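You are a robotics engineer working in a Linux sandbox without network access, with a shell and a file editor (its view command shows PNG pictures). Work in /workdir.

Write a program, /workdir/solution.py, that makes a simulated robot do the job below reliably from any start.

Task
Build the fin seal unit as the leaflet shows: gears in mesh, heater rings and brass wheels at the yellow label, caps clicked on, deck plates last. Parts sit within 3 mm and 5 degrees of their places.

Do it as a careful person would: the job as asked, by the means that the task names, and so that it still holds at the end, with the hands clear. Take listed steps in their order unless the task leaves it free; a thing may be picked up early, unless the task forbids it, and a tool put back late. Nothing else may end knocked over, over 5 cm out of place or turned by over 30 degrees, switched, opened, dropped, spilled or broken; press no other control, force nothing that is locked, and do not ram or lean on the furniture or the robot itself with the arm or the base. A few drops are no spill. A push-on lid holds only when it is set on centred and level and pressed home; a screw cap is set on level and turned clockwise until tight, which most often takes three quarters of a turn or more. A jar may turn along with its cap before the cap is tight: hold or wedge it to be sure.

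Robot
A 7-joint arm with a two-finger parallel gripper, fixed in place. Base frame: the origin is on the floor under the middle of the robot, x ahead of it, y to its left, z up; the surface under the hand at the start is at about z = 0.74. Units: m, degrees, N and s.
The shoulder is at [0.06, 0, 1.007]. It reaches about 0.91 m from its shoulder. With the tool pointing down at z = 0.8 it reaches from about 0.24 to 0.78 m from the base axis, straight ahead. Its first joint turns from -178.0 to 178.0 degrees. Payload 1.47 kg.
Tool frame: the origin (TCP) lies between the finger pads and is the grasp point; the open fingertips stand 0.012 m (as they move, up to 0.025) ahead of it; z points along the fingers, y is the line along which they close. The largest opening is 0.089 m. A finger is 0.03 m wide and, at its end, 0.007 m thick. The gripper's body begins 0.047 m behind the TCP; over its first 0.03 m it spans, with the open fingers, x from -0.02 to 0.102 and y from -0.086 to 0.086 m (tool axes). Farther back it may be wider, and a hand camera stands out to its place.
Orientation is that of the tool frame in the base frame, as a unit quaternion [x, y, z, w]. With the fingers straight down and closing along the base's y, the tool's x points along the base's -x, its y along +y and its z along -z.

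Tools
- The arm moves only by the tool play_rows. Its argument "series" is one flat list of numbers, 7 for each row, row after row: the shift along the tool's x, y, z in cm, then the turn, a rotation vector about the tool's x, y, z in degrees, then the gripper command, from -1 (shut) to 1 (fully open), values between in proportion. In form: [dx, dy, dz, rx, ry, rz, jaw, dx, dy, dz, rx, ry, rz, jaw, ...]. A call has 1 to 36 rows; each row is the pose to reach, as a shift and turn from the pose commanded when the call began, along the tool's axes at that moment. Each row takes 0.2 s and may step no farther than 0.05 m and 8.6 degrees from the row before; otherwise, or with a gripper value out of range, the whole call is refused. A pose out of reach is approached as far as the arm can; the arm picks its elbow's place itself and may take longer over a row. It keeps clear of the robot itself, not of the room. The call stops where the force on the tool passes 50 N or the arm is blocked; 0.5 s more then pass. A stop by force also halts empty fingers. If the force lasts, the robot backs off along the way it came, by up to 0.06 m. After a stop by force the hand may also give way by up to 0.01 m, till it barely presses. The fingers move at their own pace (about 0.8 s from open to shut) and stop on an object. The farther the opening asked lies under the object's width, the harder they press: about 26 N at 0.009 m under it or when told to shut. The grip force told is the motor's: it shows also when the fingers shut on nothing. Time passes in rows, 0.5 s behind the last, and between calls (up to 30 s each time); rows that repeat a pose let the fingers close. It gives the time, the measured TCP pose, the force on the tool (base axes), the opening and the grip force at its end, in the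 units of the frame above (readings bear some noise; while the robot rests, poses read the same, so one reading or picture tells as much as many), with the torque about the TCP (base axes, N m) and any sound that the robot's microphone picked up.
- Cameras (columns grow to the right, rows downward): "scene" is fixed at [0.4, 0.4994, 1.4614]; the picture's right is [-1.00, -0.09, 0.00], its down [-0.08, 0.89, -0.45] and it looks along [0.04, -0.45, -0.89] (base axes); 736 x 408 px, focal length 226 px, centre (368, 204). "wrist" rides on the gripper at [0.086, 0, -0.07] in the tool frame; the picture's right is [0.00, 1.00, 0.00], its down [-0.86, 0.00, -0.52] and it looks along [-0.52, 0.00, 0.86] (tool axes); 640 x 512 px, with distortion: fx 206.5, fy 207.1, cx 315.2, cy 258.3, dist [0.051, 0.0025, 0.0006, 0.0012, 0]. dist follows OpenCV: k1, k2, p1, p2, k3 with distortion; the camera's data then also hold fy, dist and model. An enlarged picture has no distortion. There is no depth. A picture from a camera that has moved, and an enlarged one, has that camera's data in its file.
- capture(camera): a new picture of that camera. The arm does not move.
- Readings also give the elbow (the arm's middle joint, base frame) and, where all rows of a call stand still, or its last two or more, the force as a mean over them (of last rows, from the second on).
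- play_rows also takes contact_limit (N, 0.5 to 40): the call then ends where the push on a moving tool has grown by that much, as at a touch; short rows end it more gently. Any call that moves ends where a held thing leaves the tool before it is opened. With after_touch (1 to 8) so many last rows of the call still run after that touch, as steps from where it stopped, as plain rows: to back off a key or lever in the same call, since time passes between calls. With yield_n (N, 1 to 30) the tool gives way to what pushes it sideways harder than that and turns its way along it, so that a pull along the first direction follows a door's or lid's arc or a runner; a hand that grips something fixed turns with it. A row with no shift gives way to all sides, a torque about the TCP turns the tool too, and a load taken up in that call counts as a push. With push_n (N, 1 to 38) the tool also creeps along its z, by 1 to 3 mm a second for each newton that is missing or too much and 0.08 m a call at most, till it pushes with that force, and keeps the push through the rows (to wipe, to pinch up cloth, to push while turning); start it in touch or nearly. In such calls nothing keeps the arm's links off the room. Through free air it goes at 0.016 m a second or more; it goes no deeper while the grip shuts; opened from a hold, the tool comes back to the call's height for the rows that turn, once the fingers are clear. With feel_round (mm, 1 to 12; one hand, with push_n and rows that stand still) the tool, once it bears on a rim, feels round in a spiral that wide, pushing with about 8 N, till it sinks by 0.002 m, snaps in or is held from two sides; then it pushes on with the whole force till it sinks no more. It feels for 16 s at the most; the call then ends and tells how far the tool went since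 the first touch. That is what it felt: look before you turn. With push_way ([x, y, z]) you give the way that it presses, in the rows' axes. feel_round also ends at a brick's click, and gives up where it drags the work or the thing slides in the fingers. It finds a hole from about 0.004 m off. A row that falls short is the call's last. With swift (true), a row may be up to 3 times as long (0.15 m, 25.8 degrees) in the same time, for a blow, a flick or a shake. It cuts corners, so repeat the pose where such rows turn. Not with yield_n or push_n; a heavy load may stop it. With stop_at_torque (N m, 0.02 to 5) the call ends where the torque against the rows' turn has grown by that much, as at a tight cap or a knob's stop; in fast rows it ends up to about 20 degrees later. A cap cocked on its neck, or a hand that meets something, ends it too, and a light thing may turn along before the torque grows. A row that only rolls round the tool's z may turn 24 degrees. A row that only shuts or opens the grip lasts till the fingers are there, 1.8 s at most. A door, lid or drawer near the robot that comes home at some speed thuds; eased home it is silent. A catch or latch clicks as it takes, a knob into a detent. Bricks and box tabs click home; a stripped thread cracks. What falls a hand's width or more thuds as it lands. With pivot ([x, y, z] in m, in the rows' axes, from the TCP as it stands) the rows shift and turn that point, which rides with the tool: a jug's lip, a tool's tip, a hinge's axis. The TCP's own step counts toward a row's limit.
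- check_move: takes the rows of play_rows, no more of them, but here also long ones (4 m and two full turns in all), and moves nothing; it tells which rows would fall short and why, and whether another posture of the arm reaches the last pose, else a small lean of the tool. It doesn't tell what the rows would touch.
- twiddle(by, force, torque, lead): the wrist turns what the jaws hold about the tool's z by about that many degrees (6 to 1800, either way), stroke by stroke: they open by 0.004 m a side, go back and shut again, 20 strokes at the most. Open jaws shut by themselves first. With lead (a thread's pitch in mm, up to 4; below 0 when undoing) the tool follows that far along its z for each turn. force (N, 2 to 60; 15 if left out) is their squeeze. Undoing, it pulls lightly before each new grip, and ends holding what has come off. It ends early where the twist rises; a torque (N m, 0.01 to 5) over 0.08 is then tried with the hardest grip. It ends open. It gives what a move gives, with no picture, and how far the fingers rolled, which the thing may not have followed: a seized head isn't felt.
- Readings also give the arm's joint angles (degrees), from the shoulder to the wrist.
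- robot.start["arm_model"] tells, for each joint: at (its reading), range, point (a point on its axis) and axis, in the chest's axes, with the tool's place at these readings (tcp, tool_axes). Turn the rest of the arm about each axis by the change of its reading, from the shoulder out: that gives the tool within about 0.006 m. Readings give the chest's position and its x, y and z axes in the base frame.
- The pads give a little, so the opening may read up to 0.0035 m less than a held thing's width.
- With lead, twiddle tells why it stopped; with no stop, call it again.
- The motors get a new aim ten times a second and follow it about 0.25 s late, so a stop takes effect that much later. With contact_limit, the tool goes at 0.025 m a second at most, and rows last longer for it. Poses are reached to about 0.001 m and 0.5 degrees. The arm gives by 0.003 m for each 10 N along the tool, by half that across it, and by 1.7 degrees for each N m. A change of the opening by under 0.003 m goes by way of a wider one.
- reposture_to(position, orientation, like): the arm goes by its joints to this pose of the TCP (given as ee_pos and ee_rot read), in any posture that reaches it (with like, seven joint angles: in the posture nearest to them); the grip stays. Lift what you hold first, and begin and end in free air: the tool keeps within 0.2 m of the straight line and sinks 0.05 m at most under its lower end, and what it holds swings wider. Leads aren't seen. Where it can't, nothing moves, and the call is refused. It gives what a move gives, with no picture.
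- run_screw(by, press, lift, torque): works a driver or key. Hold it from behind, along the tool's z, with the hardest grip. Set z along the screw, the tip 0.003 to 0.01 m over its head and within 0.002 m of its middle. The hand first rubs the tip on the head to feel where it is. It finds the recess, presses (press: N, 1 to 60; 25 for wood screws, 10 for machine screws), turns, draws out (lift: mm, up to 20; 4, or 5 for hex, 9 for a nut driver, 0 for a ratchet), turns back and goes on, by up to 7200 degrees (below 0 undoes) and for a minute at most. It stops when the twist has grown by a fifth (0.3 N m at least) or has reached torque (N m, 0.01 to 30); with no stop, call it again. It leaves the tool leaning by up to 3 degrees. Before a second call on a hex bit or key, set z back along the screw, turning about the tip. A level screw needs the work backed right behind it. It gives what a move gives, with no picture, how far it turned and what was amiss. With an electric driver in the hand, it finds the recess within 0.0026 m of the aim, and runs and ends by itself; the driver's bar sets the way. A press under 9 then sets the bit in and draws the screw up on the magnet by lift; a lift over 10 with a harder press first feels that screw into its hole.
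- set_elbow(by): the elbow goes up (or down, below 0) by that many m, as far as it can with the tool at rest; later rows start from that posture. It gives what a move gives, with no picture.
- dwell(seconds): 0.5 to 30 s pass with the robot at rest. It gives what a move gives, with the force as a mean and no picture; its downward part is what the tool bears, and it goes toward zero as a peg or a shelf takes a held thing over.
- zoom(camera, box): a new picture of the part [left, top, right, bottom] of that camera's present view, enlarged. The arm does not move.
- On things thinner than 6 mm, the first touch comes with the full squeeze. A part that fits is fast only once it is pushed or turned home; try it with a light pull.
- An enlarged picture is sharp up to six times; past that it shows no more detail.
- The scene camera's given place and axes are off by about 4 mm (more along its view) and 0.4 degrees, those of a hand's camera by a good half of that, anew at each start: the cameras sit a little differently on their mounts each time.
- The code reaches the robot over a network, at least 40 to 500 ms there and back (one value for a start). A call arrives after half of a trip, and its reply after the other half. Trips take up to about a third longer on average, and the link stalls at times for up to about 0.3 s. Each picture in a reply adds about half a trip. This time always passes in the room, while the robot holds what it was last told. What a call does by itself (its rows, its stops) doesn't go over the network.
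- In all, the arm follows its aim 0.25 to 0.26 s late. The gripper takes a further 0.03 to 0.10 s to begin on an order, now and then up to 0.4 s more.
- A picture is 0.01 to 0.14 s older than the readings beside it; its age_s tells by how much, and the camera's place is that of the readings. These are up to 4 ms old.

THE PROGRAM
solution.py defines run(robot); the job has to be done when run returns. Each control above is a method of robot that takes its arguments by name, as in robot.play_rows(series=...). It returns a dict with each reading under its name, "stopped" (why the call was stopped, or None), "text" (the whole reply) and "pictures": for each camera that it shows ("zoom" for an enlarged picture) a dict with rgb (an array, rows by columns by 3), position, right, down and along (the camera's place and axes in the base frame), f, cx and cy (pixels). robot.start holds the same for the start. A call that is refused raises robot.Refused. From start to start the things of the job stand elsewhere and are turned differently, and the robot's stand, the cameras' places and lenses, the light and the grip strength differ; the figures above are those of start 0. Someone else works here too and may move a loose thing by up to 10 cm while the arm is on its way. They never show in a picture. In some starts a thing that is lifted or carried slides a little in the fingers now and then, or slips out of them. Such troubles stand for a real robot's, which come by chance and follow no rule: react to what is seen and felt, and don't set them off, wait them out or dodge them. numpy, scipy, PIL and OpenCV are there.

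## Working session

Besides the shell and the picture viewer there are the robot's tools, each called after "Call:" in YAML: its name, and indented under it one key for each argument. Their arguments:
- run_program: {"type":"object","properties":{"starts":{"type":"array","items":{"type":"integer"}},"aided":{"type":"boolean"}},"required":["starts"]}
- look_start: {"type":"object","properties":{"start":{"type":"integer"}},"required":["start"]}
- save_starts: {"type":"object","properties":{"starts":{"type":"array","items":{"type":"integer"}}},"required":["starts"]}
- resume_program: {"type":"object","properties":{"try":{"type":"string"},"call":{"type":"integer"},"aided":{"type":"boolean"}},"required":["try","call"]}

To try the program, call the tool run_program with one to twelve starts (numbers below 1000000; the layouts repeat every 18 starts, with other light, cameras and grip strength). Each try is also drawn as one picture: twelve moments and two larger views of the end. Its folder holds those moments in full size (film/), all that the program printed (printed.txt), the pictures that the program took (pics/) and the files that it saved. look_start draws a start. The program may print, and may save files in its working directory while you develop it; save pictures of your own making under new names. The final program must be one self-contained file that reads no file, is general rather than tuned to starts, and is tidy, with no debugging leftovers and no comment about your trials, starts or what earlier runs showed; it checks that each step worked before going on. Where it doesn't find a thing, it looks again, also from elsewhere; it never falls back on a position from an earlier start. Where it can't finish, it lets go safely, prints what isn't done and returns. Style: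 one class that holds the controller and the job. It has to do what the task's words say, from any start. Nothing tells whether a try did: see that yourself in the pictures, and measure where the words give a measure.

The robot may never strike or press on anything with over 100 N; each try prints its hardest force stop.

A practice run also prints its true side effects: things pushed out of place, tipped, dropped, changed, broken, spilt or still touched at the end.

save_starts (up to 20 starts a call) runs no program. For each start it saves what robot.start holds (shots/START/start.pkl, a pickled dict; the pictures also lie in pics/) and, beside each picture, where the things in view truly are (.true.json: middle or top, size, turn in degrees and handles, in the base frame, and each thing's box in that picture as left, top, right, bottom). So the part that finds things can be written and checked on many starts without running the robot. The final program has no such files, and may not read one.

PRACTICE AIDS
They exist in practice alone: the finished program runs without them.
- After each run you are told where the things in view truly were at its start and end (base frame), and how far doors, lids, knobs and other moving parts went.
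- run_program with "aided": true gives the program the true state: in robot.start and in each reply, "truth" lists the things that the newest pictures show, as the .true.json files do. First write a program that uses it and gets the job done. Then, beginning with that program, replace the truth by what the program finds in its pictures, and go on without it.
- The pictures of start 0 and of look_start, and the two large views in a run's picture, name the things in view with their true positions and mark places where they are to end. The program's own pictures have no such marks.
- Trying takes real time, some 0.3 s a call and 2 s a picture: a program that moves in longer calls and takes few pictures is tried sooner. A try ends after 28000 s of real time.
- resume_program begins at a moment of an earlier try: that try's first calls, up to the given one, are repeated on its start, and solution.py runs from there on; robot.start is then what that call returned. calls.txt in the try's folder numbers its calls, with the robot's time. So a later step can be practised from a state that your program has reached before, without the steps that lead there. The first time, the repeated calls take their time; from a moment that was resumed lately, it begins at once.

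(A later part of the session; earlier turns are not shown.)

View /workdir/pics/a.png

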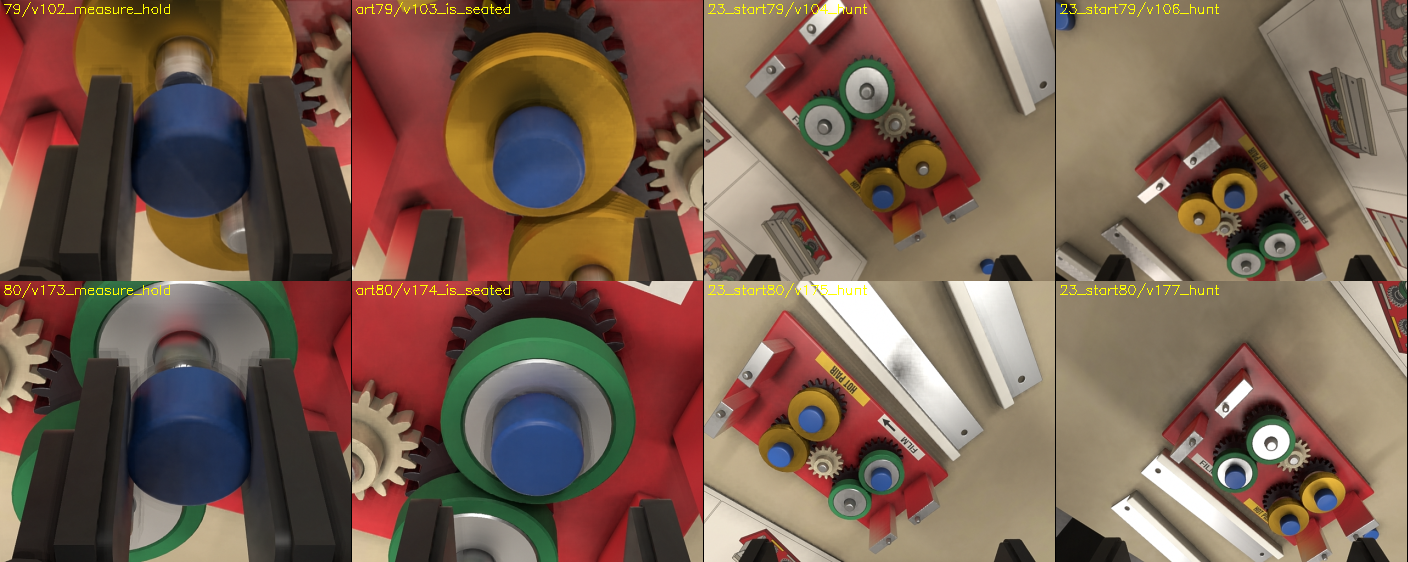

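```bash
cd /workdir && wc -l dev/src.py && sed -n 1,420p dev/src.py
```

```text
1892 dev/src.py
"""Builds the fin seal unit: gears, idler, rings and spacers, wheels, caps and deck plates."""
import itertools
import sys  #D
from collections import namedtuple

import cv2
import numpy as np
from scipy.spatial import cKDTree
from scipy.spatial.transform import Rotation

MM = 1e-3
UP = np.array([0.0, 0.0, 1.0])

# A frame is a place and an orientation. A part's frame lies in the middle of its underside.
Frame = namedtuple("Frame", "pos rot")

# The part in the hand: its frame in the tool's as it was taken and as it is now, and the width of the grip.
Held = namedtuple("Held", "name frame taken width")

# grip: width between the fingers; floor: height of the part's surface under the fingertips;
# band: radii of the face whose colour tells the kind; rims: radii of the edges on its top.
Kind = namedtuple("Kind", "radius height grip floor band rims teeth root", defaults=(0, 0.0))
KINDS = {
    "steel gear": Kind(0.0271, 0.019, 0.022, 0.0073, (0.008, 0.021), (0.0105, 0.0068), 20, 0.02165),
    "idler": Kind(0.0221, 0.019, 0.022, 0.0073, (0.009, 0.016), (0.0105, 0.0068), 16, 0.01675),
    "heater ring": Kind(0.0175, 0.014, 0.035, 0.0, (0.008, 0.0165), (0.0172, 0.0066)),
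    "spacer": Kind(0.011, 0.014, 0.022, 0.0, (0.0073, 0.0102), (0.01045, 0.0068)),
    "brass wheel": Kind(0.0245, 0.013, 0.049, 0.0, (0.009, 0.023), (0.0238, 0.0068)),
    "green wheel": Kind(0.0245, 0.013, 0.049, 0.0, (0.0195, 0.0235), (0.024, 0.01835, 0.0068)),
    "cap": Kind(0.011, 0.0135, 0.022, 0.0, (0.0, 0.0095), (0.01025,)),
    "deck plate": Kind(0.12, 0.0203, 0.012, 0.0054, (), ()),
}

REVERSIBLE = ("heater ring", "spacer", "brass wheel", "green wheel")
SHINY = ("heater ring", "spacer", "deck plate")
BORE = 0.0068

# The base's x runs along its length, toward the yellow label's end; the labels lie at -y.
BASE_HALF = (0.125, 0.068)
BASE_TOP, STUB_TOP, SHAFT_TOP, POST_TOP, PIN_TOP = 0.017, 0.040, 0.072, 0.080, 0.0866
POST_X, POST_Y = (0.0984, 0.1096), (0.0136, 0.0494)
PIN = (0.104, 0.022)
LABELS, LABEL_Y = ((-0.0801, -0.0099), (0.012, 0.078)), (-0.0658, -0.0544)
HOT = ((0.045, -0.025), (0.045, 0.025))
COLD = ((-0.045, -0.025), (-0.045, 0.025))
STUB = (0.0, 0.025)

# A deck plate's x runs along its length; the rail lies at +y.
PLATE_HALF = (0.118, 0.025)
RAIL_Y, HOLE_Y, HOLE_RADIUS = (0.013, 0.0247), -0.00606, 0.00386

# The places in the leaflet's order: kind, place on the base, turn in degrees.
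Slot = namedtuple("Slot", "name xy z turn")
SLOTS = (
    [Slot("steel gear", xy, BASE_TOP, 9 * (xy[1] > 0)) for xy in HOT + COLD]
    + [Slot("idler", STUB, BASE_TOP, 0)]
    + [Slot("heater ring", xy, 0.036, 0) for xy in HOT]
    + [Slot("spacer", xy, 0.036, 0) for xy in COLD]
    + [Slot("brass wheel", xy, 0.050, 0) for xy in HOT]
    + [Slot("green wheel", xy, 0.050, 0) for xy in COLD]
    + [Slot("cap", xy, 0.063, 0) for xy in HOT + COLD]
    + [Slot("deck plate", (0.0, side * (PIN[1] - HOLE_Y)), POST_TOP, 90 - 90 * side) for side in (1, -1)]
)

FULL_OPENING, FINGER_GAP = 0.0889, 0.009
WRIST_BACK, WRIST_SIDE, ARM_LENGTH = 0.247, 0.076, 0.638
UPPER_ARM, FOREARM, FOREARM_KINK = 0.297, 0.351, 12.7
WRIST_TURN = 165
HAND_MARGINS = np.array([0, 0, 0, 0.001, 0.003, 0.007, 0.008])
TRAVEL_HEIGHT = 0.14
PUSH = 0.05
MAP_STEP, MAP_SIZE = 0.004, 520
SWEEPS = ((1, 0.57), (-1, 0.6), (1, 0.46), (-1, 0.5))
ATTEMPTS = 10


class Trouble(Exception):
    """A step did not work; it may be tried again."""


class FinSealBuilder:
    """The arm's controller, the camera's work and the job itself."""

    def __init__(self, robot):
        self.robot = robot
        self.state = start = robot.start
        self.aim = self.measured()
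        self.opening = FULL_OPENING
        self.shoulder = np.add(start["chest position"], start["arm_model"]["point"][1])
        self.lens = start["pictures"]["wrist"]
        self.eye = np.array([0.086, 0.0, -0.0706])
        self.eye_axes = np.array([[0, 1, 0], [-0.8557, 0, -0.5175], [-0.5175, 0, 0.8557]])
        self.mount = np.zeros(6)
        # The table's hue in this light follows from that of the gripper's body, at the picture's foot.
        self.tone = np.median(self.hue(self.lens["rgb"][470:505, 200:440]), axis=(0, 1)) + [0.06, 0.16]
        self.table = 0.74
        self.map_corner = self.shoulder[:2] - MAP_STEP * MAP_SIZE / 2
        self.bare = np.zeros((MAP_SIZE, MAP_SIZE), np.uint8)
        self.tabletop = np.zeros((MAP_SIZE, MAP_SIZE), np.float32)
        self.leaflet = np.zeros((0, 3))
        self.surfaces = {}
        self.attitudes = self.downward(0) * Rotation.from_euler(
            "XY", list(itertools.product(range(-30, 31, 5), range(-45, 66, 5))), degrees=True)
        self.base = None
        self.loose = []
        self.done = []
        self.held = None
        self.clicked = False
        self.focus = self.aim.pos
        self.failures = []
        self.sweeps = itertools.cycle(SWEEPS)
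        self.shots = 0  #D
        self.log = open("log.txt", "w")  #D
        self.truth = None  #D

    def note(self, *words):  #D
        with np.printoptions(precision=2, suppress=True, linewidth=200):  #D
            print(f"[{self.state['time_s']:.0f}s p{self.shots}]", *[round(w, 3) if isinstance(w, float) else w for w in words], file=self.log, flush=True)  #D

    def keep(self, tag, picture, **more):  #D
        import pickle  #D
        pickle.dump(dict(picture=picture, mount=self.mount, table=self.table, base=self.base and tuple(self.base), tool=tuple(self.measured()), width=self.state["width"], truth=self.truth, tone=self.tone, loose=[dict(p, frame=tuple(p["frame"])) for p in self.loose], **more), open(f"v{self.shots:03d}_{tag}.pkl", "wb"))  #D

    # ---------------------------------------------------------------- geometry

    @staticmethod
    def wrap(angle, period=360.0):
        return (angle + period / 2) % period - period / 2

    @staticmethod
    def ramp(x, zero, one):
        return np.clip((x - zero) / (one - zero), 0, 1).astype(np.float32)

    @staticmethod
    def spin(degrees):
        return Rotation.from_euler("z", degrees, degrees=True)

    @staticmethod
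    def yaw(rot):
        """Where a frame's x points, read from its y, which stays level."""
        x, y, _ = rot.apply([0, 1, 0])
        return np.degrees(np.arctan2(y, x)) + (90 if rot.apply(UP)[2] < 0 else -90)

    @staticmethod
    def lean(rot):
        """How far a frame's z is from pointing up."""
        return np.degrees(np.arccos(np.clip(rot.apply(UP)[2], -1, 1)))

    @staticmethod
    def place(frame, points):
        return frame.rot.apply(points) + frame.pos

    @staticmethod
    def local(frame, points):
        return frame.rot.inv().apply(np.subtract(points, frame.pos))

    def chain(self, outer, inner):
        return Frame(self.place(outer, inner.pos), outer.rot * inner.rot)

    def invert(self, frame):
        return Frame(self.local(frame, np.zeros(3)), frame.rot.inv())

    @staticmethod
    def turned(frame, pivot, degrees):
        """The frame, turned about the pivot by a rotation vector."""
        turn = Rotation.from_rotvec(degrees, degrees=True)
        return Frame(pivot + turn.apply(frame.pos - pivot), turn * frame.rot)

    @staticmethod
    def lifted(frame, by):
        return Frame(frame.pos + by * UP, frame.rot)

    def flat(self, xy, yaw=0.0):
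        """The frame of a thing that lies on the table."""
        return Frame(np.array([xy[0], xy[1], self.table]), self.spin(yaw))

    def downward(self, heading, tilt=0.0):
        """Fingers down, the camera on the side of heading, the fingers leaning that way by tilt."""
        return self.spin(heading) * Rotation.from_euler("XY", [180, tilt], degrees=True)

    def polar(self, pos):
        x, y = np.subtract(pos[:2], self.shoulder[:2])
        return np.hypot(x, y), np.degrees(np.arctan2(y, x))

    def around(self, radius, bearing, z):
        return np.r_[self.shoulder[:2], z] + self.spin(bearing).apply([radius, 0, 0])

    @staticmethod
    def circle(x, y, z, radius, count=24):
        """Points of an edge, each with the edge's direction."""
        a = np.arange(count) * 2 * np.pi / count
        return np.c_[x + radius * np.cos(a), y + radius * np.sin(a), z + 0 * a, -np.sin(a), np.cos(a), 0 * a]

    @staticmethod
    def rectangle(xs, ys, z, spacing):
        (x0, x1), (y0, y1) = sorted(xs), sorted(ys)
        corners = np.array([[x0, y0, z], [x1, y0, z], [x1, y1, z], [x0, y1, z]])
        sides = []
        for a, b in zip(corners, np.roll(corners, -1, 0)):
            length = np.linalg.norm(b - a)
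            count = max(3, int(length / spacing))
            share = (np.arange(count)[:, None] + 0.7) / (count + 0.4)
            sides.append(np.hstack([a + share * (b - a), np.tile((b - a) / length, (count, 1))]))
        return np.vstack(sides)

    # ---------------------------------------------------------------- the hand's room

    @staticmethod
    def fingertip(opening):
        """How far the fingertips stand ahead of the TCP; they swing on 55 mm links."""
        return np.sqrt(0.055 ** 2 - (opening / 2 - 0.009) ** 2) - 0.03

    def hand_blocks(self, opening):
        """Boxes round the hand's +y half, from the fingertip up: two opposite corners each."""
        tip, half = self.fingertip(opening), opening / 2
        return np.array([
            [-0.015, half, tip - 0.0075, 0.015, half + 0.0075, tip],
            [-0.015, half, tip - 0.040, 0.015, half + 0.0145, tip - 0.0075],
            [-0.016, half, tip - 0.048, 0.016, half + 0.022, tip - 0.040],
            [-0.018, half, tip - 0.057, 0.018, half + 0.031, tip - 0.048],
            [-0.020, half, -0.077, 0.020, half + 0.042, tip - 0.057],
            [-0.030, -0.045, -0.140, 0.105, 0.045, -0.047],
            [-0.055, -0.055, -0.300, 0.055, 0.055, -0.085]])

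    def hand_corners(self, opening):
        """The corners of those boxes: by box, by half of the hand and by corner."""
        corners = np.array([list(itertools.product(*block.reshape(2, 3).T)) for block in self.hand_blocks(opening)])
        return np.stack([corners, corners * [1, -1, 1]], axis=1)

    def hand_gaps(self, tool, opening, points):
        """Each point's distance from each box of the hand."""
        blocks, p = self.hand_blocks(opening), self.local(tool, points)
        p[:, 1] = np.abs(p[:, 1])
        out = np.maximum(blocks[:, :3] - p[:, None], p[:, None] - blocks[:, 3:])
        return np.linalg.norm(np.maximum(out, 0), axis=2) + np.minimum(out.max(2), 0)

    def clearances(self, tool, opening, obstacles):
        """Each box's least distance from the obstacles, less a margin that grows up the hand."""
        near = obstacles[np.linalg.norm(obstacles[:, :2] - tool.pos[:2], axis=1) < 0.25]
        return self.hand_gaps(tool, opening, near).min(0) - HAND_MARGINS if len(near) else 1 - HAND_MARGINS

    def wrist_room(self, tool, obstacles):
        return np.linalg.norm(obstacles - self.place(tool, -WRIST_BACK * UP), axis=1).min() - 0.1

    def solids(self, name, spacing):
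        """A thing as upright prisms: each one's outline and its lower and upper height."""
        def disc(x, y, radius):
            return self.circle(x, y, 0, radius, max(8, int(2 * np.pi * radius / spacing)))

        def block(xs, ys):
            return self.rectangle(xs, ys, 0, spacing)

        if name == "base":
            solids = [(block(*[(-h, h) for h in BASE_HALF]), 0, BASE_TOP), (disc(*STUB, 6 * MM), BASE_TOP, STUB_TOP)]
            solids += [(block(xs, LABEL_Y), BASE_TOP, BASE_TOP) for xs in LABELS]
            for x, y in HOT + COLD:
                solids += [(disc(x, y, 6 * MM), BASE_TOP, SHAFT_TOP),
                           (block(np.copysign(POST_X, x), np.copysign(POST_Y, y)), BASE_TOP, POST_TOP),
                           (disc(*np.copysign(PIN, (x, y)), 3 * MM), POST_TOP, PIN_TOP)]
            return solids
        kind = KINDS[name]
        if name == "deck plate":
            length, width = [(-h, h) for h in PLATE_HALF]
            return [(block(length, width), 0, kind.floor), (block(length, RAIL_Y), kind.floor, kind.height)]
        hub = [(disc(0, 0, kind.grip / 2), kind.floor, kind.height)] if kind.floor else []
        return [(disc(0, 0, kind.radius), 0, kind.floor or kind.height)] + hub

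    def surface(self, name, spacing=4 * MM):
        """Points all over a thing, each with the surface's normal."""
        if (name, spacing) not in self.surfaces:
            points = []
            for outline, low, high in self.solids(name, spacing):
                wall = np.c_[outline[:, :3], np.cross(outline[:, 3:], UP)]
                points += [wall + np.r_[z * UP, 0, 0, 0] for z in np.linspace(low, high, 2 + int((high - low) / spacing))]
                face = self.grid(np.ptp(wall[:, :2], axis=0).max() / 2, spacing) + wall[:, :3].mean(0)
                face = face[(face @ wall[:, 3:].T < (wall[:, :3] * wall[:, 3:]).sum(1)).all(1)]
                sides = ((high, UP),) if low or name == "base" else ((high, UP), (low, -UP))
                points += [np.c_[face + z * UP, np.tile(normal, (len(face), 1))] for z, normal in sides]
            self.surfaces[name, spacing] = np.vstack(points)
        return self.surfaces[name, spacing]

    def shell(self, name, frame, spacing=4 * MM):
        return self.place(frame, self.surface(name, spacing)[:, :3])

    def things(self, without=None):
        """The name and frame of the base, of each fitted part and of each loose one."""
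        return ([("base", self.base)]
                + [(slot.name, self.seat(slot)) for slot in self.done
                   if not isinstance(without, Slot) or slot.xy != without.xy]
                + [(part["name"], part["frame"]) for part in self.loose if part is not without])

    def obstacles(self, without=None, spacing=4 * MM):
        """Points on the leaflet, the unit and the loose parts."""
        return np.vstack([self.leaflet] + [self.shell(*thing, spacing) for thing in self.things(without)])

    def spare_reach(self, tool):
        """How much farther the arm could stretch at this pose."""
        axis = tool.rot.apply(UP)
        flange = tool.pos - WRIST_BACK * axis - self.shoulder
        side = flange - axis * (flange @ axis)
        return ARM_LENGTH - np.linalg.norm(flange - WRIST_SIDE * side / np.linalg.norm(side))

    def is_easy(self, tool):
        """Whether the arm takes this pose, and one above it, with the wrist well short of straight."""
        if min(self.spare_reach(tool), self.spare_reach(self.lifted(tool, 0.06))) < 0:
            return False
        wrist, span = self.place(tool, -WRIST_BACK * UP), ARM_LENGTH - self.spare_reach(tool)
        radius, bearing = self.polar(wrist)
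        pitch = np.arctan2(self.shoulder[2] - wrist[2], radius - WRIST_SIDE) + np.arccos(
            min((span ** 2 + FOREARM ** 2 - UPPER_ARM ** 2) / (2 * span * FOREARM), 1))
        forearm = Rotation.from_euler("ZY", [bearing, np.degrees(pitch) + FOREARM_KINK], degrees=True)
        _, aside, up = forearm.inv().apply(tool.rot.apply(UP))
        return 0.4 * abs(aside) - up > 0.33 and abs(self.wrist_turn(tool)) < WRIST_TURN

    def in_reach(self, tool):
        """The pose, drawn toward the robot as far as needed."""
        radius, bearing = self.polar(tool.pos)
        while radius > 0.3 and (self.spare_reach(tool) < 0
                                or self.clearances(tool, self.opening, self.leaflet).min() < 0):
            radius -= 2 * MM
            tool = Frame(self.around(radius, bearing, tool.pos[2]), tool.rot)
        return tool

    def raised(self, tool):
        """The pose above the given one at which the hand and what it holds pass over everything."""
        hang = -tool.rot.apply(self.shell(*self.held[:2]))[:, 2].min() if self.held else 0
        return self.in_reach(Frame(np.r_[tool.pos[:2], self.table + TRAVEL_HEIGHT + max(hang - 0.036, 0)], tool.rot))

    def leaned(self, tool, pivot):
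        """The pose, leaning outward about the pivot by the few degrees that bring it within reach."""
        axis = self.spin(self.polar(tool.pos)[1]).apply([0, -1, 0])
        for _ in range(10):
            if self.spare_reach(self.lifted(tool, 0.04)) < -4 * MM:
                tool = self.turned(tool, pivot, 0.5 * axis)
        return tool

    def wrist_turn(self, tool):
        return self.wrap(self.yaw(tool.rot) - self.polar(tool.pos)[1])

    # ---------------------------------------------------------------- motion

    def measured(self):
        return Frame(np.array(self.state["ee_pos"], float), Rotation.from_quat(self.state["ee_rot"]))

    def play(self, waypoints, step=0.03, **options):
        """Goes straight from pose to pose; tells whether the last one was reached."""
        poses = []
        for a, b in zip([self.aim] + waypoints, waypoints):
            shift, turn = b.pos - a.pos, (b.rot * a.rot.inv()).as_rotvec(degrees=True)
            count = 1 + int(max(np.linalg.norm(shift) / step, np.linalg.norm(turn) / 8))
            poses += [Frame(a.pos + s * shift, Rotation.from_rotvec(s * turn, degrees=True) * a.rot)
                      for s in np.arange(1, count + 1) / count]
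        for first in range(0, len(poses), 20):
            batch, series = poses[first:first + 20], []
            for pose in batch:
                turn = (self.aim.rot.inv() * pose.rot).as_rotvec(degrees=True)
                series += [*100 * self.local(self.aim, pose.pos), *turn, 2 * self.opening / FULL_OPENING - 1]
            self.state = self.robot.play_rows(series=[float(x) for x in series], **options)
            now, way = self.measured(), batch[-1].pos - self.aim.pos
            if not self.state["stopped"]:
                self.aim = batch[-1]
            elif "contact_limit" in options and way.any():
                self.aim = Frame(self.aim.pos + way * ((now.pos - self.aim.pos) @ way) / (way @ way), self.aim.rot)
            else:
                self.aim = now
            if self.state["stopped"] or self.state.get("heard"):  #D
                self.note("   stopped:", str(self.state["stopped"])[:150], "heard", self.state.get("heard"), "F", self.state["wrist_force"], now.pos * 1000, self.state["joint angles"])  #D
            self.clicked |= "snap" in str(self.state.get("heard"))
            self.check_grip()
            if self.state["stopped"]:
                return False
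        return True

    def check_grip(self):
        """Notices a part that has slipped out of the fingers."""
        if self.held and self.state["width"] < self.held.width - 5 * MM:
            name, self.held, self.focus = self.held.name, None, self.measured().pos
            self.note(self.state["text"])  #D
            raise Trouble(f"the {name} slipped out of the fingers")

    def rise(self, by, **options):
        return self.play([self.lifted(self.aim, by)], **options)

    def rise_clear(self):
        """Goes straight up to the height from which the hand passes over everything."""
        lack = self.raised(self.aim).pos[2] - self.aim.pos[2]
        if lack > 5 * MM and not self.play([self.lifted(self.aim, max(lack - 0.04, lack / 2)), self.raised(self.aim)]):
            raise Trouble("the way up was cut short")

    def settle(self, goal, within=0.6 * MM, lever=0.06):
        """Brings the measured pose, and not only the commanded one, to the goal."""
        for _ in range(4):
            now = self.measured()
            shift, turn = goal.pos - now.pos, goal.rot * now.rot.inv()
            if max(np.linalg.norm(shift * [1, 1, 0.5]), lever * turn.magnitude()) < within:
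                break
            if not self.play([Frame(self.aim.pos + shift, turn * self.aim.rot)], contact_limit=8):
                raise Trouble("the hand met something")

    def set_fingers(self, opening):
        self.opening = opening
        self.play([self.aim])

    def posture(self, goal):
        """Goes by the joints, to the posture with the elbow up; tells whether there was a way."""
        like = [self.polar(goal.pos)[1], 0, 0, 100, 0, 80, -self.wrist_turn(goal)]
        try:
            self.state = self.robot.reposture_to(position=goal.pos.tolist(), orientation=goal.rot.as_quat().tolist(),
                                                 like=[float(a) for a in like])
        except self.robot.Refused:
            self.note("   posture refused", goal.pos * 1000, self.state["joint angles"])  #D
            return False
        self.aim = self.measured() if self.state["stopped"] else goal
        self.note("   posture", self.state["stopped"], self.state["joint angles"])  #D
        self.check_grip()
        return not self.state["stopped"]

    def mend_posture(self):
        """Brings an elbow that has wandered to one side back up, high over the table."""
        bearing, turn = self.polar(self.aim.pos)[1], self.wrist_turn(self.aim)
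```

```bash
cd /workdir && sed -n 420,860p dev/src.py
```

```text
        bearing, turn = self.polar(self.aim.pos)[1], self.wrist_turn(self.aim)
        self.note("   mend", self.state["joint angles"])  #D
        for height, share in ((0.28, 1), (0.34, 0.5), (0.4, 0)):
            high = Frame(self.around(0.5, bearing, self.table + height), self.downward(bearing + share * turn))
            self.play([high], 0.048)
            if self.aim.pos[2] > self.table + 0.2 and self.posture(high):
                return

    def arc(self, start, goal):
        """Poses from start to goal round the robot, within the wrist's range and steeply leaning only at the ends."""
        a, b = (np.r_[self.polar(f.pos), f.pos[2], self.wrist_turn(f),
                      np.degrees(np.arcsin(f.rot.apply([1, 0, 0])[2]))] for f in (start, goal))
        change = b - a
        length = np.linalg.norm([change[0], np.radians(change[1]) * max(a[0], b[0]), change[2]])
        count = 1 + int(max(length / 0.04, np.hypot(change[1] + change[3], change[4]) / 7.5))
        way = [a + change * i / count for i in range(1, count)]
        for pose in way:
            pose[4] = min(pose[4], max(0, *(end[4] - 3 * abs(pose[3] - end[3]) / 4 for end in (a, b))))
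        return [self.in_reach(Frame(self.around(r, bearing, z), self.downward(bearing + turn, tilt)))
                for r, bearing, z, turn, tilt in way] + [goal]

    def travel(self, goal):
        """Goes over everything on the table, and in front of the leaflet, to a pose as high."""
        self.rise_clear()
        if abs(self.state["joint angles"][2]) > (75 if self.held else 40):
            self.mend_posture()
        path = self.arc(self.aim, goal)
        if min(self.clearances(pose, self.opening, self.leaflet).min() for pose in path) < 0.01:
            near, far = (Frame(self.around(min(self.polar(f.pos)[0], 0.54), self.polar(f.pos)[1], f.pos[2]), f.rot)
                         for f in (self.aim, goal))
            path = self.arc(self.aim, near) + self.arc(near, far) + self.arc(far, goal)
        arrived, now = self.play(path, 0.048), self.measured()
        if not arrived or np.linalg.norm(now.pos - goal.pos) > 0.015:
            self.mend_posture()
            raise Trouble("the way was cut short")
        drift = Rotation.from_rotvec(0.3 * (now.rot * goal.rot.inv()).as_rotvec())
        self.aim = Frame(goal.pos + 0.3 * (now.pos - goal.pos), drift * goal.rot)

    # ---------------------------------------------------------------- pictures

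    def look(self, points, lowest_row=400):
        """An enlarged picture from the hand's camera that takes in the points."""
        seen = (self.local(self.measured(), points) - self.eye) @ self.eye_axes.T
        xy = seen[:, :2] / np.maximum(seen[:, 2:], 0.3 * np.linalg.norm(seen, axis=1, keepdims=True))
        square = (xy ** 2).sum(1, keepdims=True)
        uv = (self.lens["f"] * xy * (1 + self.lens["dist"][0] * square) + [self.lens["cx"], self.lens["cy"]])
        uv = np.clip(uv, [90, 10], [540, lowest_row])
        middle, half = (uv.min(0) + uv.max(0)) / 2, max(44, *np.ptp(uv, axis=0) * [0.4, 0.5])
        bottom = min(max(middle[1] + half, 2 * half), lowest_row)
        box = [middle[0] - 1.25 * half, max(bottom - 2 * half, 0), middle[0] + 1.25 * half, bottom]
        reply = self.robot.zoom(camera="wrist", box=[int(np.clip(x, 0, 640)) for x in box])
        picture = reply["pictures"]["zoom"]
        self.truth = reply.get("truth")  #D
        self.shots += 1  #D
        self.keep(sys._getframe(1).f_code.co_name, picture, held=self.held and (self.held[0], tuple(self.held[1])), done=[SLOTS.index(slot) for slot in self.done])  #D
        return self.prepare(picture)

    def prepare(self, picture):
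        u, _, vt = np.linalg.svd(np.array([picture["right"], picture["down"], picture["along"]], float))
        rgb = np.asarray(picture["rgb"], np.float32)
        log = cv2.GaussianBlur(np.log(rgb + 30), (0, 0), 0.9)
        gx, gy = (cv2.Sobel(log, cv2.CV_32F, dx, 1 - dx) / 8 for dx in (1, 0))
        plates = [self.seat(slot) for slot in self.done if slot.name == "deck plate"]
        if self.held and self.held.name == "deck plate":
            plates.append(self.chain(self.measured(), self.held.frame))
        return {"rgb": cv2.GaussianBlur(rgb, (0, 0), 0.7), "axes": u @ vt, "f": picture["f"],
                "position": np.array(picture["position"], float),
                "centre": np.array([picture["cx"], picture["cy"]]) - 0.5,
                "slopes": np.dstack([(gx * gx).mean(2), (gx * gy).mean(2), (gy * gy).mean(2)]),
                "tool": self.measured(), "opening": self.state["width"], "held": self.held, "plates": plates}

    def camera(self, view, mount=None):
        """The view's 3 x 4 projection, with the camera's true seat on its mount."""
        mount = self.mount if mount is None else mount
        lens = np.array([[view["f"], 0, view["centre"][0]], [0, view["f"], view["centre"][1]], [0, 0, 1]])
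        place = np.c_[view["axes"], -view["axes"] @ view["position"] - mount[3:]]
        return lens @ cv2.Rodrigues(mount[:3])[0] @ place

    def project(self, view, points, mount=None):
        matrix = self.camera(view, mount)
        seen = points @ matrix[:, :3].T + matrix[:, 3]
        return seen[..., :2] / np.maximum(seen[..., 2:], 1e-3)

    @staticmethod
    def sample(image, uv):
        flat = np.clip(uv, -99, 9999).astype(np.float32).reshape(-1, uv.shape[-2], 2)
        return cv2.remap(image, flat, None, cv2.INTER_LINEAR).reshape(uv.shape[:-1] + image.shape[2:])

    def past_hand(self, view):
        """A mask of the picture that leaves out the fingers and what they hold."""
        shapes = [self.place(view["tool"], box) for box in self.hand_corners(view["opening"])[:5].reshape(-1, 8, 3)]
        if view["held"]:
            shapes.append(self.span(view["held"].name, self.chain(view["tool"], view["held"].frame), 3 * MM))
        mask = np.ones(view["rgb"].shape[:2], np.float32)
        for shape in shapes:
            cv2.fillConvexPoly(mask, cv2.convexHull(self.project(view, shape).astype(np.int32)), 0)
        return mask

    @staticmethod
    def plane(corner, step, z):
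        """From a cell of a level map to its place in the room."""
        return np.array([[step, 0, corner[0]], [0, step, corner[1]], [0, 0, z], [0, 0, 1]])

    def top_view(self, view, corner, size, step, z):
        """The picture redrawn on the level plane at z, as maps of how much each cell looks like each thing."""
        matrix = self.camera(view) @ self.plane(corner, step, z)
        flags = cv2.INTER_LINEAR | cv2.WARP_INVERSE_MAP
        rgb = cv2.warpPerspective(view["rgb"], matrix, (size, size), flags=flags)
        seen = cv2.warpPerspective(self.past_hand(view), matrix, (size, size), flags=flags)
        ahead = np.add.outer(matrix[2, 1] * np.arange(size), matrix[2, 0] * np.arange(size)) + matrix[2, 2]
        return self.colours(rgb, (seen > 0.99) & (ahead > 0), step)

    @staticmethod
    def hue(rgb):
        """How red and how yellow each pixel is, whatever its brightness."""
        return -np.diff(np.log(np.asarray(rgb, np.float32) + 8), axis=2)

    def colours(self, rgb, seen, step):
        """Sorts colours by how they differ from the table's, which takes out the light's cast."""
        hue, tone = self.hue(rgb), self.tone
        for spread in (0.09, 0.04):
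            off = np.abs(hue - tone)
            plain = seen & (off[..., 0] < spread) & (off[..., 1] < spread) & (rgb[..., 1] > 35)
            if plain.sum() > 0.05 * seen.sum():
                tone = np.median(hue[plain][::7], axis=0)
        red, yellow = hue[..., 0] - tone[0], hue[..., 1] - tone[1]
        usual = np.median(rgb[..., 1][plain][::7]) if plain.any() else 120.0
        plain, window = plain.astype(np.float32), (int(0.07 / step) | 1,) * 2
        light = (rgb[..., 1] * (cv2.blur(plain, window) + 0.02)
                 / (cv2.blur(plain * rgb[..., 1], window) + 0.02 * usual))
        ramp = self.ramp
        dull = ramp(abs(red + 0.04), 0.2, 0.14) * ramp(yellow, -0.45, -0.35) * ramp(yellow, 0.2, 0.1)
        glare = ramp(light, 1.3, 1.5)
        grey = np.maximum(ramp(yellow, -0.04, -0.09), glare) * dull
        tan = ramp(abs(red), 0.08, 0.05) * ramp(abs(yellow), 0.09, 0.055)
        gold = ramp(yellow, 0.25, 0.5) * ramp(red, -0.25, -0.15)
        maps = {"seen": 1.0, "light": np.log(light + 0.05), "table": tan * (1 - glare),
                "base": ramp(red, 0.1, 0.25) * (1 - gold), "label": gold,
                "steel gear": grey * ramp(light, 1.0, 0.8),
                "idler": tan * ramp(light, 0.95, 1.15),
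                "heater ring": grey * ramp(light, 0.8, 1.1),
                "spacer": grey,
                "brass wheel": np.maximum(gold, 0.9 * glare),
                "green wheel": ramp(red, -0.12, -0.3) * ramp(yellow, -0.25, -0.1),
                "cap": ramp(yellow, -0.4, -0.6),
                "deck plate": grey * ramp(light, 0.55, 0.8)}
        return {name: (m * seen).astype(np.float32) for name, m in maps.items()}

    # ---------------------------------------------------------------- finding things

    def round_parts(self, view, centre, half):
        """The round parts that lie on the table within half of the centre."""
        step, corner = 1.25 * MM, np.asarray(centre[:2]) - half
        maps = self.top_view(view, corner, int(2 * half / step), step, self.table + 0.012)
        foot, above = view["position"][:2], view["position"][2] - self.table
        reach = np.hypot(*np.mgrid[-28:29, -28:29]) * step
        found = []
        for name, kind in KINDS.items():
            if not kind.band:
                continue
            face = (reach >= kind.band[0]) & (reach <= kind.band[1])
            rim = (reach >= kind.radius + MM) & (reach <= kind.radius + 6 * MM)
            match = cv2.filter2D(maps[name], -1, (face / face.sum() - rim / rim.sum()).astype(np.float32))
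            peaks = (match == cv2.dilate(match, np.ones((9, 9), np.uint8))) & (match > 0.25)
            for cell in np.argwhere(peaks)[:, ::-1]:
                xy = corner + cell * step
                wall = (foot - xy) * (kind.floor or kind.height) / above
                score = self.likeness(maps, name, cell, step, wall)
                on_post = self.covers("base", self.base, xy + (foot - xy) * (POST_TOP - 0.012) / above)
                if score > (0.7 if on_post else 0.4):
                    xy = xy - (foot - xy) * (0.012 - 0.8 * (kind.floor or kind.height)) / above
                    found.append({"name": name, "frame": self.flat(xy), "score": score})
        return found

    def likeness(self, maps, name, cell, step, wall):
        """How much the spot looks like that part, standing free; wall is where its side shows."""
        kind = KINDS[name]
        angles = np.arange(96) * 2 * np.pi / 96
        spokes = np.c_[np.cos(angles), np.sin(angles)]

        def ring(layer, inner, outer, shift=0.0):
            radii = np.linspace(inner, outer, 4)[:, None, None]
            return self.sample(maps[layer], cell + (radii * spokes + shift) / step).mean(0)

        beyond = kind.radius + 3.5 * MM, kind.radius + 7 * MM, np.outer(spokes @ wall > 0, wall)
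        free = (ring("seen", *beyond) - ring("deck plate" if name == "idler" else name, *beyond)).mean()
        shape = 0.0 if name == "idler" else free ** 3
        if kind.teeth:
            wave = np.exp(1j * kind.teeth * angles)
            teeth = max(abs((ring(layer, kind.root + MM, kind.radius - MM, np.array(shift)) * wave).mean())
                        for shift in itertools.product((-1.5 * MM, 0, 1.5 * MM), repeat=2)
                        for layer in (name, "light"))
            shape = max(shape, free * self.ramp(teeth, 0.04, 0.1))
        score = float(shape * ring(name, *kind.band).mean() * self.ramp(ring("table", *beyond).mean(), 0.15, 0.6))
        return max(score, 0) ** 0.5 if name == "idler" else score

    def oblongs(self, layer, corner, half_size):
        """The places where a map shows a filled rectangle of that size, best first."""
        x, y = np.meshgrid(*[np.arange(-40, 41) * MAP_STEP] * 2)
        best, turns = np.zeros_like(layer), np.zeros_like(layer)
        for turn in np.arange(0, 180, 2.5):
            c, s = np.cos(np.radians(turn)), np.sin(np.radians(turn))
            out = np.maximum(abs(c * x + s * y) - half_size[0], abs(c * y - s * x) - half_size[1])
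            inside = self.ramp(out, MAP_STEP / 2, -MAP_STEP / 2)
            rim = self.ramp(out, 3.5 * MAP_STEP, 2.5 * MAP_STEP) - inside
            match = cv2.filter2D(layer, -1, inside / inside.sum() - rim / rim.sum())
            turns[match > best] = turn
            best = np.maximum(best, match)
        peaks = (best == cv2.dilate(best, np.ones((15, 15), np.uint8))) & (best > 0.4)
        return sorted(({"frame": self.flat(corner + MAP_STEP * np.array([col, row]), turns[row, col]),
                        "score": float(best[row, col])} for row, col in np.argwhere(peaks)),
                      key=lambda thing: -thing["score"])

    def plates(self, views, metal, corner):
        """The deck plates that lie on the table, each measured in the picture that shows it best."""
        name, found = "deck plate", []
        for thing in self.oblongs(metal, corner, PLATE_HALF):
            outline = self.place(thing["frame"], self.rectangle(*[(-h, h) for h in PLATE_HALF], 0, 0.03)[:, :3])
            fits = [self.measure(view, name, thing["frame"]) for view in views if thing["score"] > 0.55
                    and self.sample(self.past_hand(view), self.project(view, outline)).mean() > 0.85]
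            frame, share = max(fits, key=lambda fit: fit[1], default=(None, 0))
            if share > 0.6:
                found.append({"name": name, "frame": frame, "score": thing["score"]})
        return found

    def find_base(self, red, gold):
        """The red plate, turned so that the yellow label lies where it should."""
        for thing in self.oblongs(red, self.map_corner, BASE_HALF):
            spots = np.array([[x, y, 0] for x in np.linspace(*LABELS[1], 8) for y in np.linspace(-0.07, -0.05, 5)])
            frames = [Frame(thing["frame"].pos, self.spin(turn) * thing["frame"].rot) for turn in (0, 180)]
            label = [self.on_map(gold, self.place(frame, spots)).mean() for frame in frames]
            self.note("base", thing["score"], thing["frame"].pos * 1000, np.array(label))  #D
            if max(label) > 0.05 + 2 * min(label):
                return frames[int(np.argmax(label))]
        return None

    def find_leaflet(self, paper):
        """Points on the leaflet's face, which leans back from the edge that it stands on."""
        block = np.ones((5, 5), np.uint8)
        paper = cv2.morphologyEx(cv2.morphologyEx(paper.astype(np.uint8), cv2.MORPH_CLOSE, block), cv2.MORPH_OPEN, block)
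        sides = []
        for contour in cv2.findContours(paper, cv2.RETR_EXTERNAL, cv2.CHAIN_APPROX_NONE)[0]:
            if cv2.contourArea(contour) * MAP_STEP ** 2 > 0.015:
                hull = self.map_corner + MAP_STEP * cv2.approxPolyDP(cv2.convexHull(contour), 3, True)[:, 0]
                sides += [(a, b) for a, b in zip(hull, np.roll(hull, -1, 0)) if self.polar((a + b) / 2)[0] > 0.5]
        if sides:
            a, b = max(sides, key=lambda side: self.wrap(self.polar(side[0])[1] - self.polar(side[1])[1]))
            back = self.spin(90).apply(np.r_[b - a, 0]) / np.linalg.norm(b - a)
            self.note("leaflet", a * 1000, b * 1000, back)  #D
            self.leaflet = np.array([np.r_[a + s * (b - a), self.table] + h * (UP + 0.55 * back)
                                     for s in np.linspace(0, 1, 30) for h in np.linspace(0, 0.27, 19)])

    def covers(self, name, frame, xy):
        """Whether the point lies on the base or the part."""
        x, y, _ = np.abs(self.spin(-self.yaw(frame.rot)).apply(np.r_[xy[:2] - frame.pos[:2], 0]))
        half = {"base": BASE_HALF, "deck plate": PLATE_HALF}.get(name)
        if half:
            return x < half[0] + 5 * MM and y < half[1] + 5 * MM
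        return np.hypot(x, y) < KINDS[name].radius + 7 * MM

    def remember(self, found):
        """Adds sightings to the list of loose parts; of two at one place, the larger and clearer stays."""
        kept = []
        for part in sorted(found + self.loose,
                           key=lambda p: (not p.get("stray"), -p["score"] - 10 * KINDS[p["name"]].radius)):
            xy = part["frame"].pos
            on_table = self.polar(xy)[0] < 0.95 and self.on_map(self.tabletop, xy[None])[0] > 0.5
            taken = [("base", self.base)] + [(other["name"], other["frame"]) for other in kept if not other.get("stray")]
            if part.get("stray") or on_table and not any(self.covers(*thing, xy) for thing in taken) and all(
                    np.linalg.norm(self.middle(part) - self.middle(other)) > 0.012 for other in kept):
                kept.append(part)
        self.loose = kept

    def forget(self, part):
        self.loose = [other for other in self.loose if other is not part]

    def on_map(self, layer, points):
        return self.sample(layer, (points[:, :2] - self.map_corner) / MAP_STEP)

    def survey(self, with_base=False):
        """Sweeps the hand's camera over the table, each time along another way, and maps it."""
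        views, (side, radius) = [], next(self.sweeps)

        def view_at(bearing):
            goal = Frame(self.around(radius, bearing, self.table + 0.34), self.downward(bearing + 90 * side))
            if not self.posture(goal):
                return False
            corners = [self.place(goal, [x, y, 0.34]) for x in (-0.3, 0.26) for y in (-0.45, 0.45)]
            views.append(self.look(np.array(corners), 230 if self.held else 285))
            beyond = [self.around(r, bearing + way * a, 0) for r in np.arange(0.35, 0.88, 0.03) for a in (8, 12, 16)]
            return self.on_map(self.table_maps(views[-1])["table"], np.array(beyond)).mean() > 0.12

        self.rise_clear()
        first = self.polar(self.aim.pos)[1]
        if self.aim.pos[2] < self.table + 0.2:
            self.travel(Frame(self.around(radius, first, self.table + 0.3), self.downward(first + 90 * side)))
        for way, bearing in ((1, first), (-1, first - 22)):
            while view_at(bearing) and abs(bearing) < 135:
                bearing += 22 * way
        if len(views) < 2:
            self.mend_posture()
            raise Trouble("the sweep was cut short")
        self.digest(views, with_base)
        return views

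    def table_maps(self, view):
        return self.top_view(view, self.map_corner, MAP_SIZE, MAP_STEP, self.table + 0.008)

    def map_cells(self, z):
        return np.dstack([*np.meshgrid(*[np.arange(MAP_SIZE)] * 2), np.ones((MAP_SIZE, MAP_SIZE))]) @ self.plane(
            self.map_corner, MAP_STEP, z)[:3].T

    def digest(self, views, with_base=False):
        """Joins the views of a sweep into one map and finds the things on it."""
        cells, maps = self.map_cells(self.table)[..., :2], [self.table_maps(view) for view in views]
        nearest = np.argmin([np.linalg.norm(cells - view["position"][:2], axis=2) + 9 * (1 - layers["seen"])
                             for view, layers in zip(views, maps)], axis=0)
        ever = {name: np.max([layers[name] for layers in maps], axis=0) for name in maps[0]}
        bare = (np.choose(nearest, [layers["table"] for layers in maps]) > 0.5).astype(np.uint8)
        wide = cv2.findNonZero(cv2.morphologyEx(bare, cv2.MORPH_OPEN, np.ones((9, 9), np.uint8)))
        if wide is None:
            raise Trouble("the table is not in view")
        self.bare, self.tabletop = bare, cv2.fillConvexPoly(0 * self.tabletop, cv2.convexHull(wide), 1)
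        if with_base:
            red = np.maximum(ever["base"], ever["label"]) * (1 - ever["table"])
            self.base = self.find_base(red, ever["label"]) or self.base
        if self.base is None:
            return
        plates = self.plates(views, np.choose(nearest, [layers["deck plate"] for layers in maps]), self.map_corner)
        paper = (ever["heater ring"] + ever["base"] > 0.5) & (ever["table"] < 0.5)
        for frame, half in [(self.base, BASE_HALF)] + [(plate["frame"], PLATE_HALF) for plate in plates]:
            inside = np.abs(self.local(frame, np.c_[cells.reshape(-1, 2), np.zeros(MAP_SIZE ** 2)])[:, :2])
            paper &= (inside > np.add(half, 0.012)).any(1).reshape(paper.shape)
        if not len(self.leaflet):
            self.find_leaflet(paper)
        self.remember(plates + [part for view in views for part in self.round_parts(view, view["position"], 0.42)])
        self.note("map", [(p["name"][:5], round(p["score"], 2), *np.round(p["frame"].pos[:2] * 1000).astype(int).tolist()) for p in self.loose])  #D

    # ---------------------------------------------------------------- measuring by edges

    def edges(self, name, eye):
        """The edges of a thing that a camera at eye (in the thing's frame) can see."""
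        if name == "base":
            edges = [self.rectangle((-0.12484, 0.12484), (-0.06773, 0.06773), 0.0151, 8 * MM)]
            edges += [self.rectangle(xs, LABEL_Y, 0.0178, 5 * MM) for xs in LABELS]
            for sx, sy in itertools.product((-1, 1), repeat=2):
                edges += [self.rectangle(np.multiply(sx, POST_X), np.multiply(sy, POST_Y), POST_TOP, 3 * MM),
                          self.circle(sx * HOT[1][0], sy * HOT[1][1], SHAFT_TOP, 4.06 * MM, 12)]
            return np.vstack(edges)
        kind = KINDS[name]
        if name == "deck plate":
            length = (-PLATE_HALF[0], PLATE_HALF[0])
            sheet = self.rectangle(length, (-PLATE_HALF[1], 0.0123), kind.floor, 3 * MM)
            return np.vstack([sheet[sheet[:, 1] < 0.012], self.rectangle(length, RAIL_Y, kind.height, 3 * MM)]
                             + [self.circle(x, HOLE_Y, kind.floor, HOLE_RADIUS) for x in (-PIN[0], PIN[0])])
        edges = [self.circle(0, 0, kind.height, r, int(24 + 2000 * r)) for r in kind.rims]
        if kind.teeth:
            edges.append(self.teeth_edges(kind, eye))
        else:
            foot = self.circle(0, 0, 0.5 * MM, kind.radius, int(24 + 1000 * kind.radius))
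            edges.append(foot[np.einsum("ij,ij->i", foot[:, :2], eye[:2] - foot[:, :2]) > 0.02 * kind.radius])
        return np.vstack(edges)

    def teeth_edges(self, kind, eye):
        """The upper and lower edges of a gear's teeth, where they stand against the background."""
        depths, widths = np.array([4.1, 2.1, 0.8, 0]) * MM, np.array([1.55, 1.5, 1.0, 0.6]) * MM
        tooth = [[kind.radius - d, side * w, 0, side, -slope, 0]
                 for d, w, slope in zip(depths, widths, (0, 0.2, 0.45)) for side in (-1, 1)]
        tooth = np.array(tooth + [[kind.radius, 0, 0, 0, -1, 0]], float)
        gap = self.spin(180 / kind.teeth)
        tooth = np.vstack([tooth, np.r_[gap.apply([kind.root, 0, 0]), gap.apply([0, -1, 0])]])
        ring = np.vstack([np.hstack([turn.apply(tooth[:, :3]), turn.apply(tooth[:, 3:])])
                          for turn in (self.spin(360 * i / kind.teeth) for i in range(kind.teeth))])
        edges = np.vstack([ring, ring + [0, 0, kind.floor, 0, 0, 0]])
        outside = edges[:, :3] + 0.3 * MM * np.cross(UP, edges[:, 3:])
        heights = np.r_[np.linspace(0, kind.floor, 8), np.linspace(kind.floor, kind.height, 5)][:, None, None]
        rays = outside + (eye - outside) * (heights - outside[:, 2:]) / (eye[2] - outside[:, 2:])
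        radius = np.hypot(rays[..., 0], rays[..., 1])
        aside = radius * np.abs(self.wrap(np.arctan2(rays[..., 1], rays[..., 0]), 2 * np.pi / kind.teeth))
        solid = (radius < kind.root) | (aside < np.interp(radius, kind.radius - depths, widths, right=-1))
        solid[8:] = radius[8:] < kind.grip / 2
        return edges[~solid.any(0)]

    def visible(self, view, name, frame):
        """The edges of a thing that lie in the picture and are not behind the fingers."""
        edges = self.edges(name, self.local(frame, view["position"]))
        points = self.place(frame, edges[:, :3])
        uv = self.project(view, points)
        shown = ((uv > 6) & (uv < np.subtract(view["rgb"].shape[1::-1], 6))).all(1)
        eye = self.local(view["tool"], view["position"])
        way = self.local(view["tool"], points) - eye
        for x in (0.015, 0.0, -0.015):
            share = np.clip((x - eye[0]) / np.minimum(way[:, :1], -1e-6), 0.5, 1)
            crossing = self.place(view["tool"], eye + share * way)
            shown &= self.hand_gaps(view["tool"], view["opening"], crossing)[:, :3].min(1) > 0.8 * MM
        for plate in view["plates"] if name == "base" else []:
            eye, far = self.local(plate, view["position"]), self.local(plate, points)
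            for z in (0, KINDS["deck plate"].height):
                crossing = eye + (far - eye) * (z - eye[2]) / (far[:, 2:] - eye[2])
                shown &= (np.abs(crossing[:, :2]) > np.add(PLATE_HALF, MM)).any(1)
        return edges[shown]

    def normals(self, view, frame, edges):
        """Where the edges lie in the picture, and the directions across them."""
        points = self.place(frame, edges[:, :3])
        uv = self.project(view, points)
        along = self.project(view, points + 1e-4 * frame.rot.apply(edges[:, 3:])) - uv
        return uv, along[:, ::-1] * [-1, 1] / np.linalg.norm(along, axis=1, keepdims=True)

    def strength(self, slopes, uv, normals):
        """How sharply the picture changes across each direction."""
        weights = np.stack([normals[:, 0] ** 2, 2 * normals[:, 0] * normals[:, 1], normals[:, 1] ** 2], 1)
        return np.sqrt(np.maximum((self.sample(slopes, uv) * weights).sum(-1), 0))

    def scale(self, view, frame):
        """Pixels to a metre, at the thing."""
        return view["f"] / ((frame.pos - view["position"]) @ view["axes"][2])

    def best_match(self, view, name, frames, shifts):
        """Of the frames, each moved by each shift, the one whose edges fit the picture best."""
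        blur = max(0.7, 0.35 * MM * self.scale(view, frames[0]))
        slopes = cv2.GaussianBlur(view["slopes"], (0, 0), blur)
        best = (-1, None)
        for frame in frames:
            edges = self.visible(view, name, frame)
            if len(edges) < 12:
                continue
            _, normals = self.normals(view, frame, edges)
            uv = self.project(view, self.place(frame, edges[:, :3]) + shifts[:, None])
            across = self.strength(slopes, uv, normals)
            along = self.strength(slopes, uv, normals[:, ::-1] * [-1, 1])
            scores = ((across - along) / (across + along + 0.02)).mean(1)
            if scores.max() > best[0]:
                best = scores.max(), Frame(frame.pos + shifts[scores.argmax()], frame.rot)
        if best[1] is None:
            raise Trouble(f"the {name} is out of view")
        return best[1]

    def fit(self, views, name, frame, freedom, ranges, axes=None, calibrate=False):
        """Fits a thing's edges to the pictures; gives its frame and the share of edges that agree.
```

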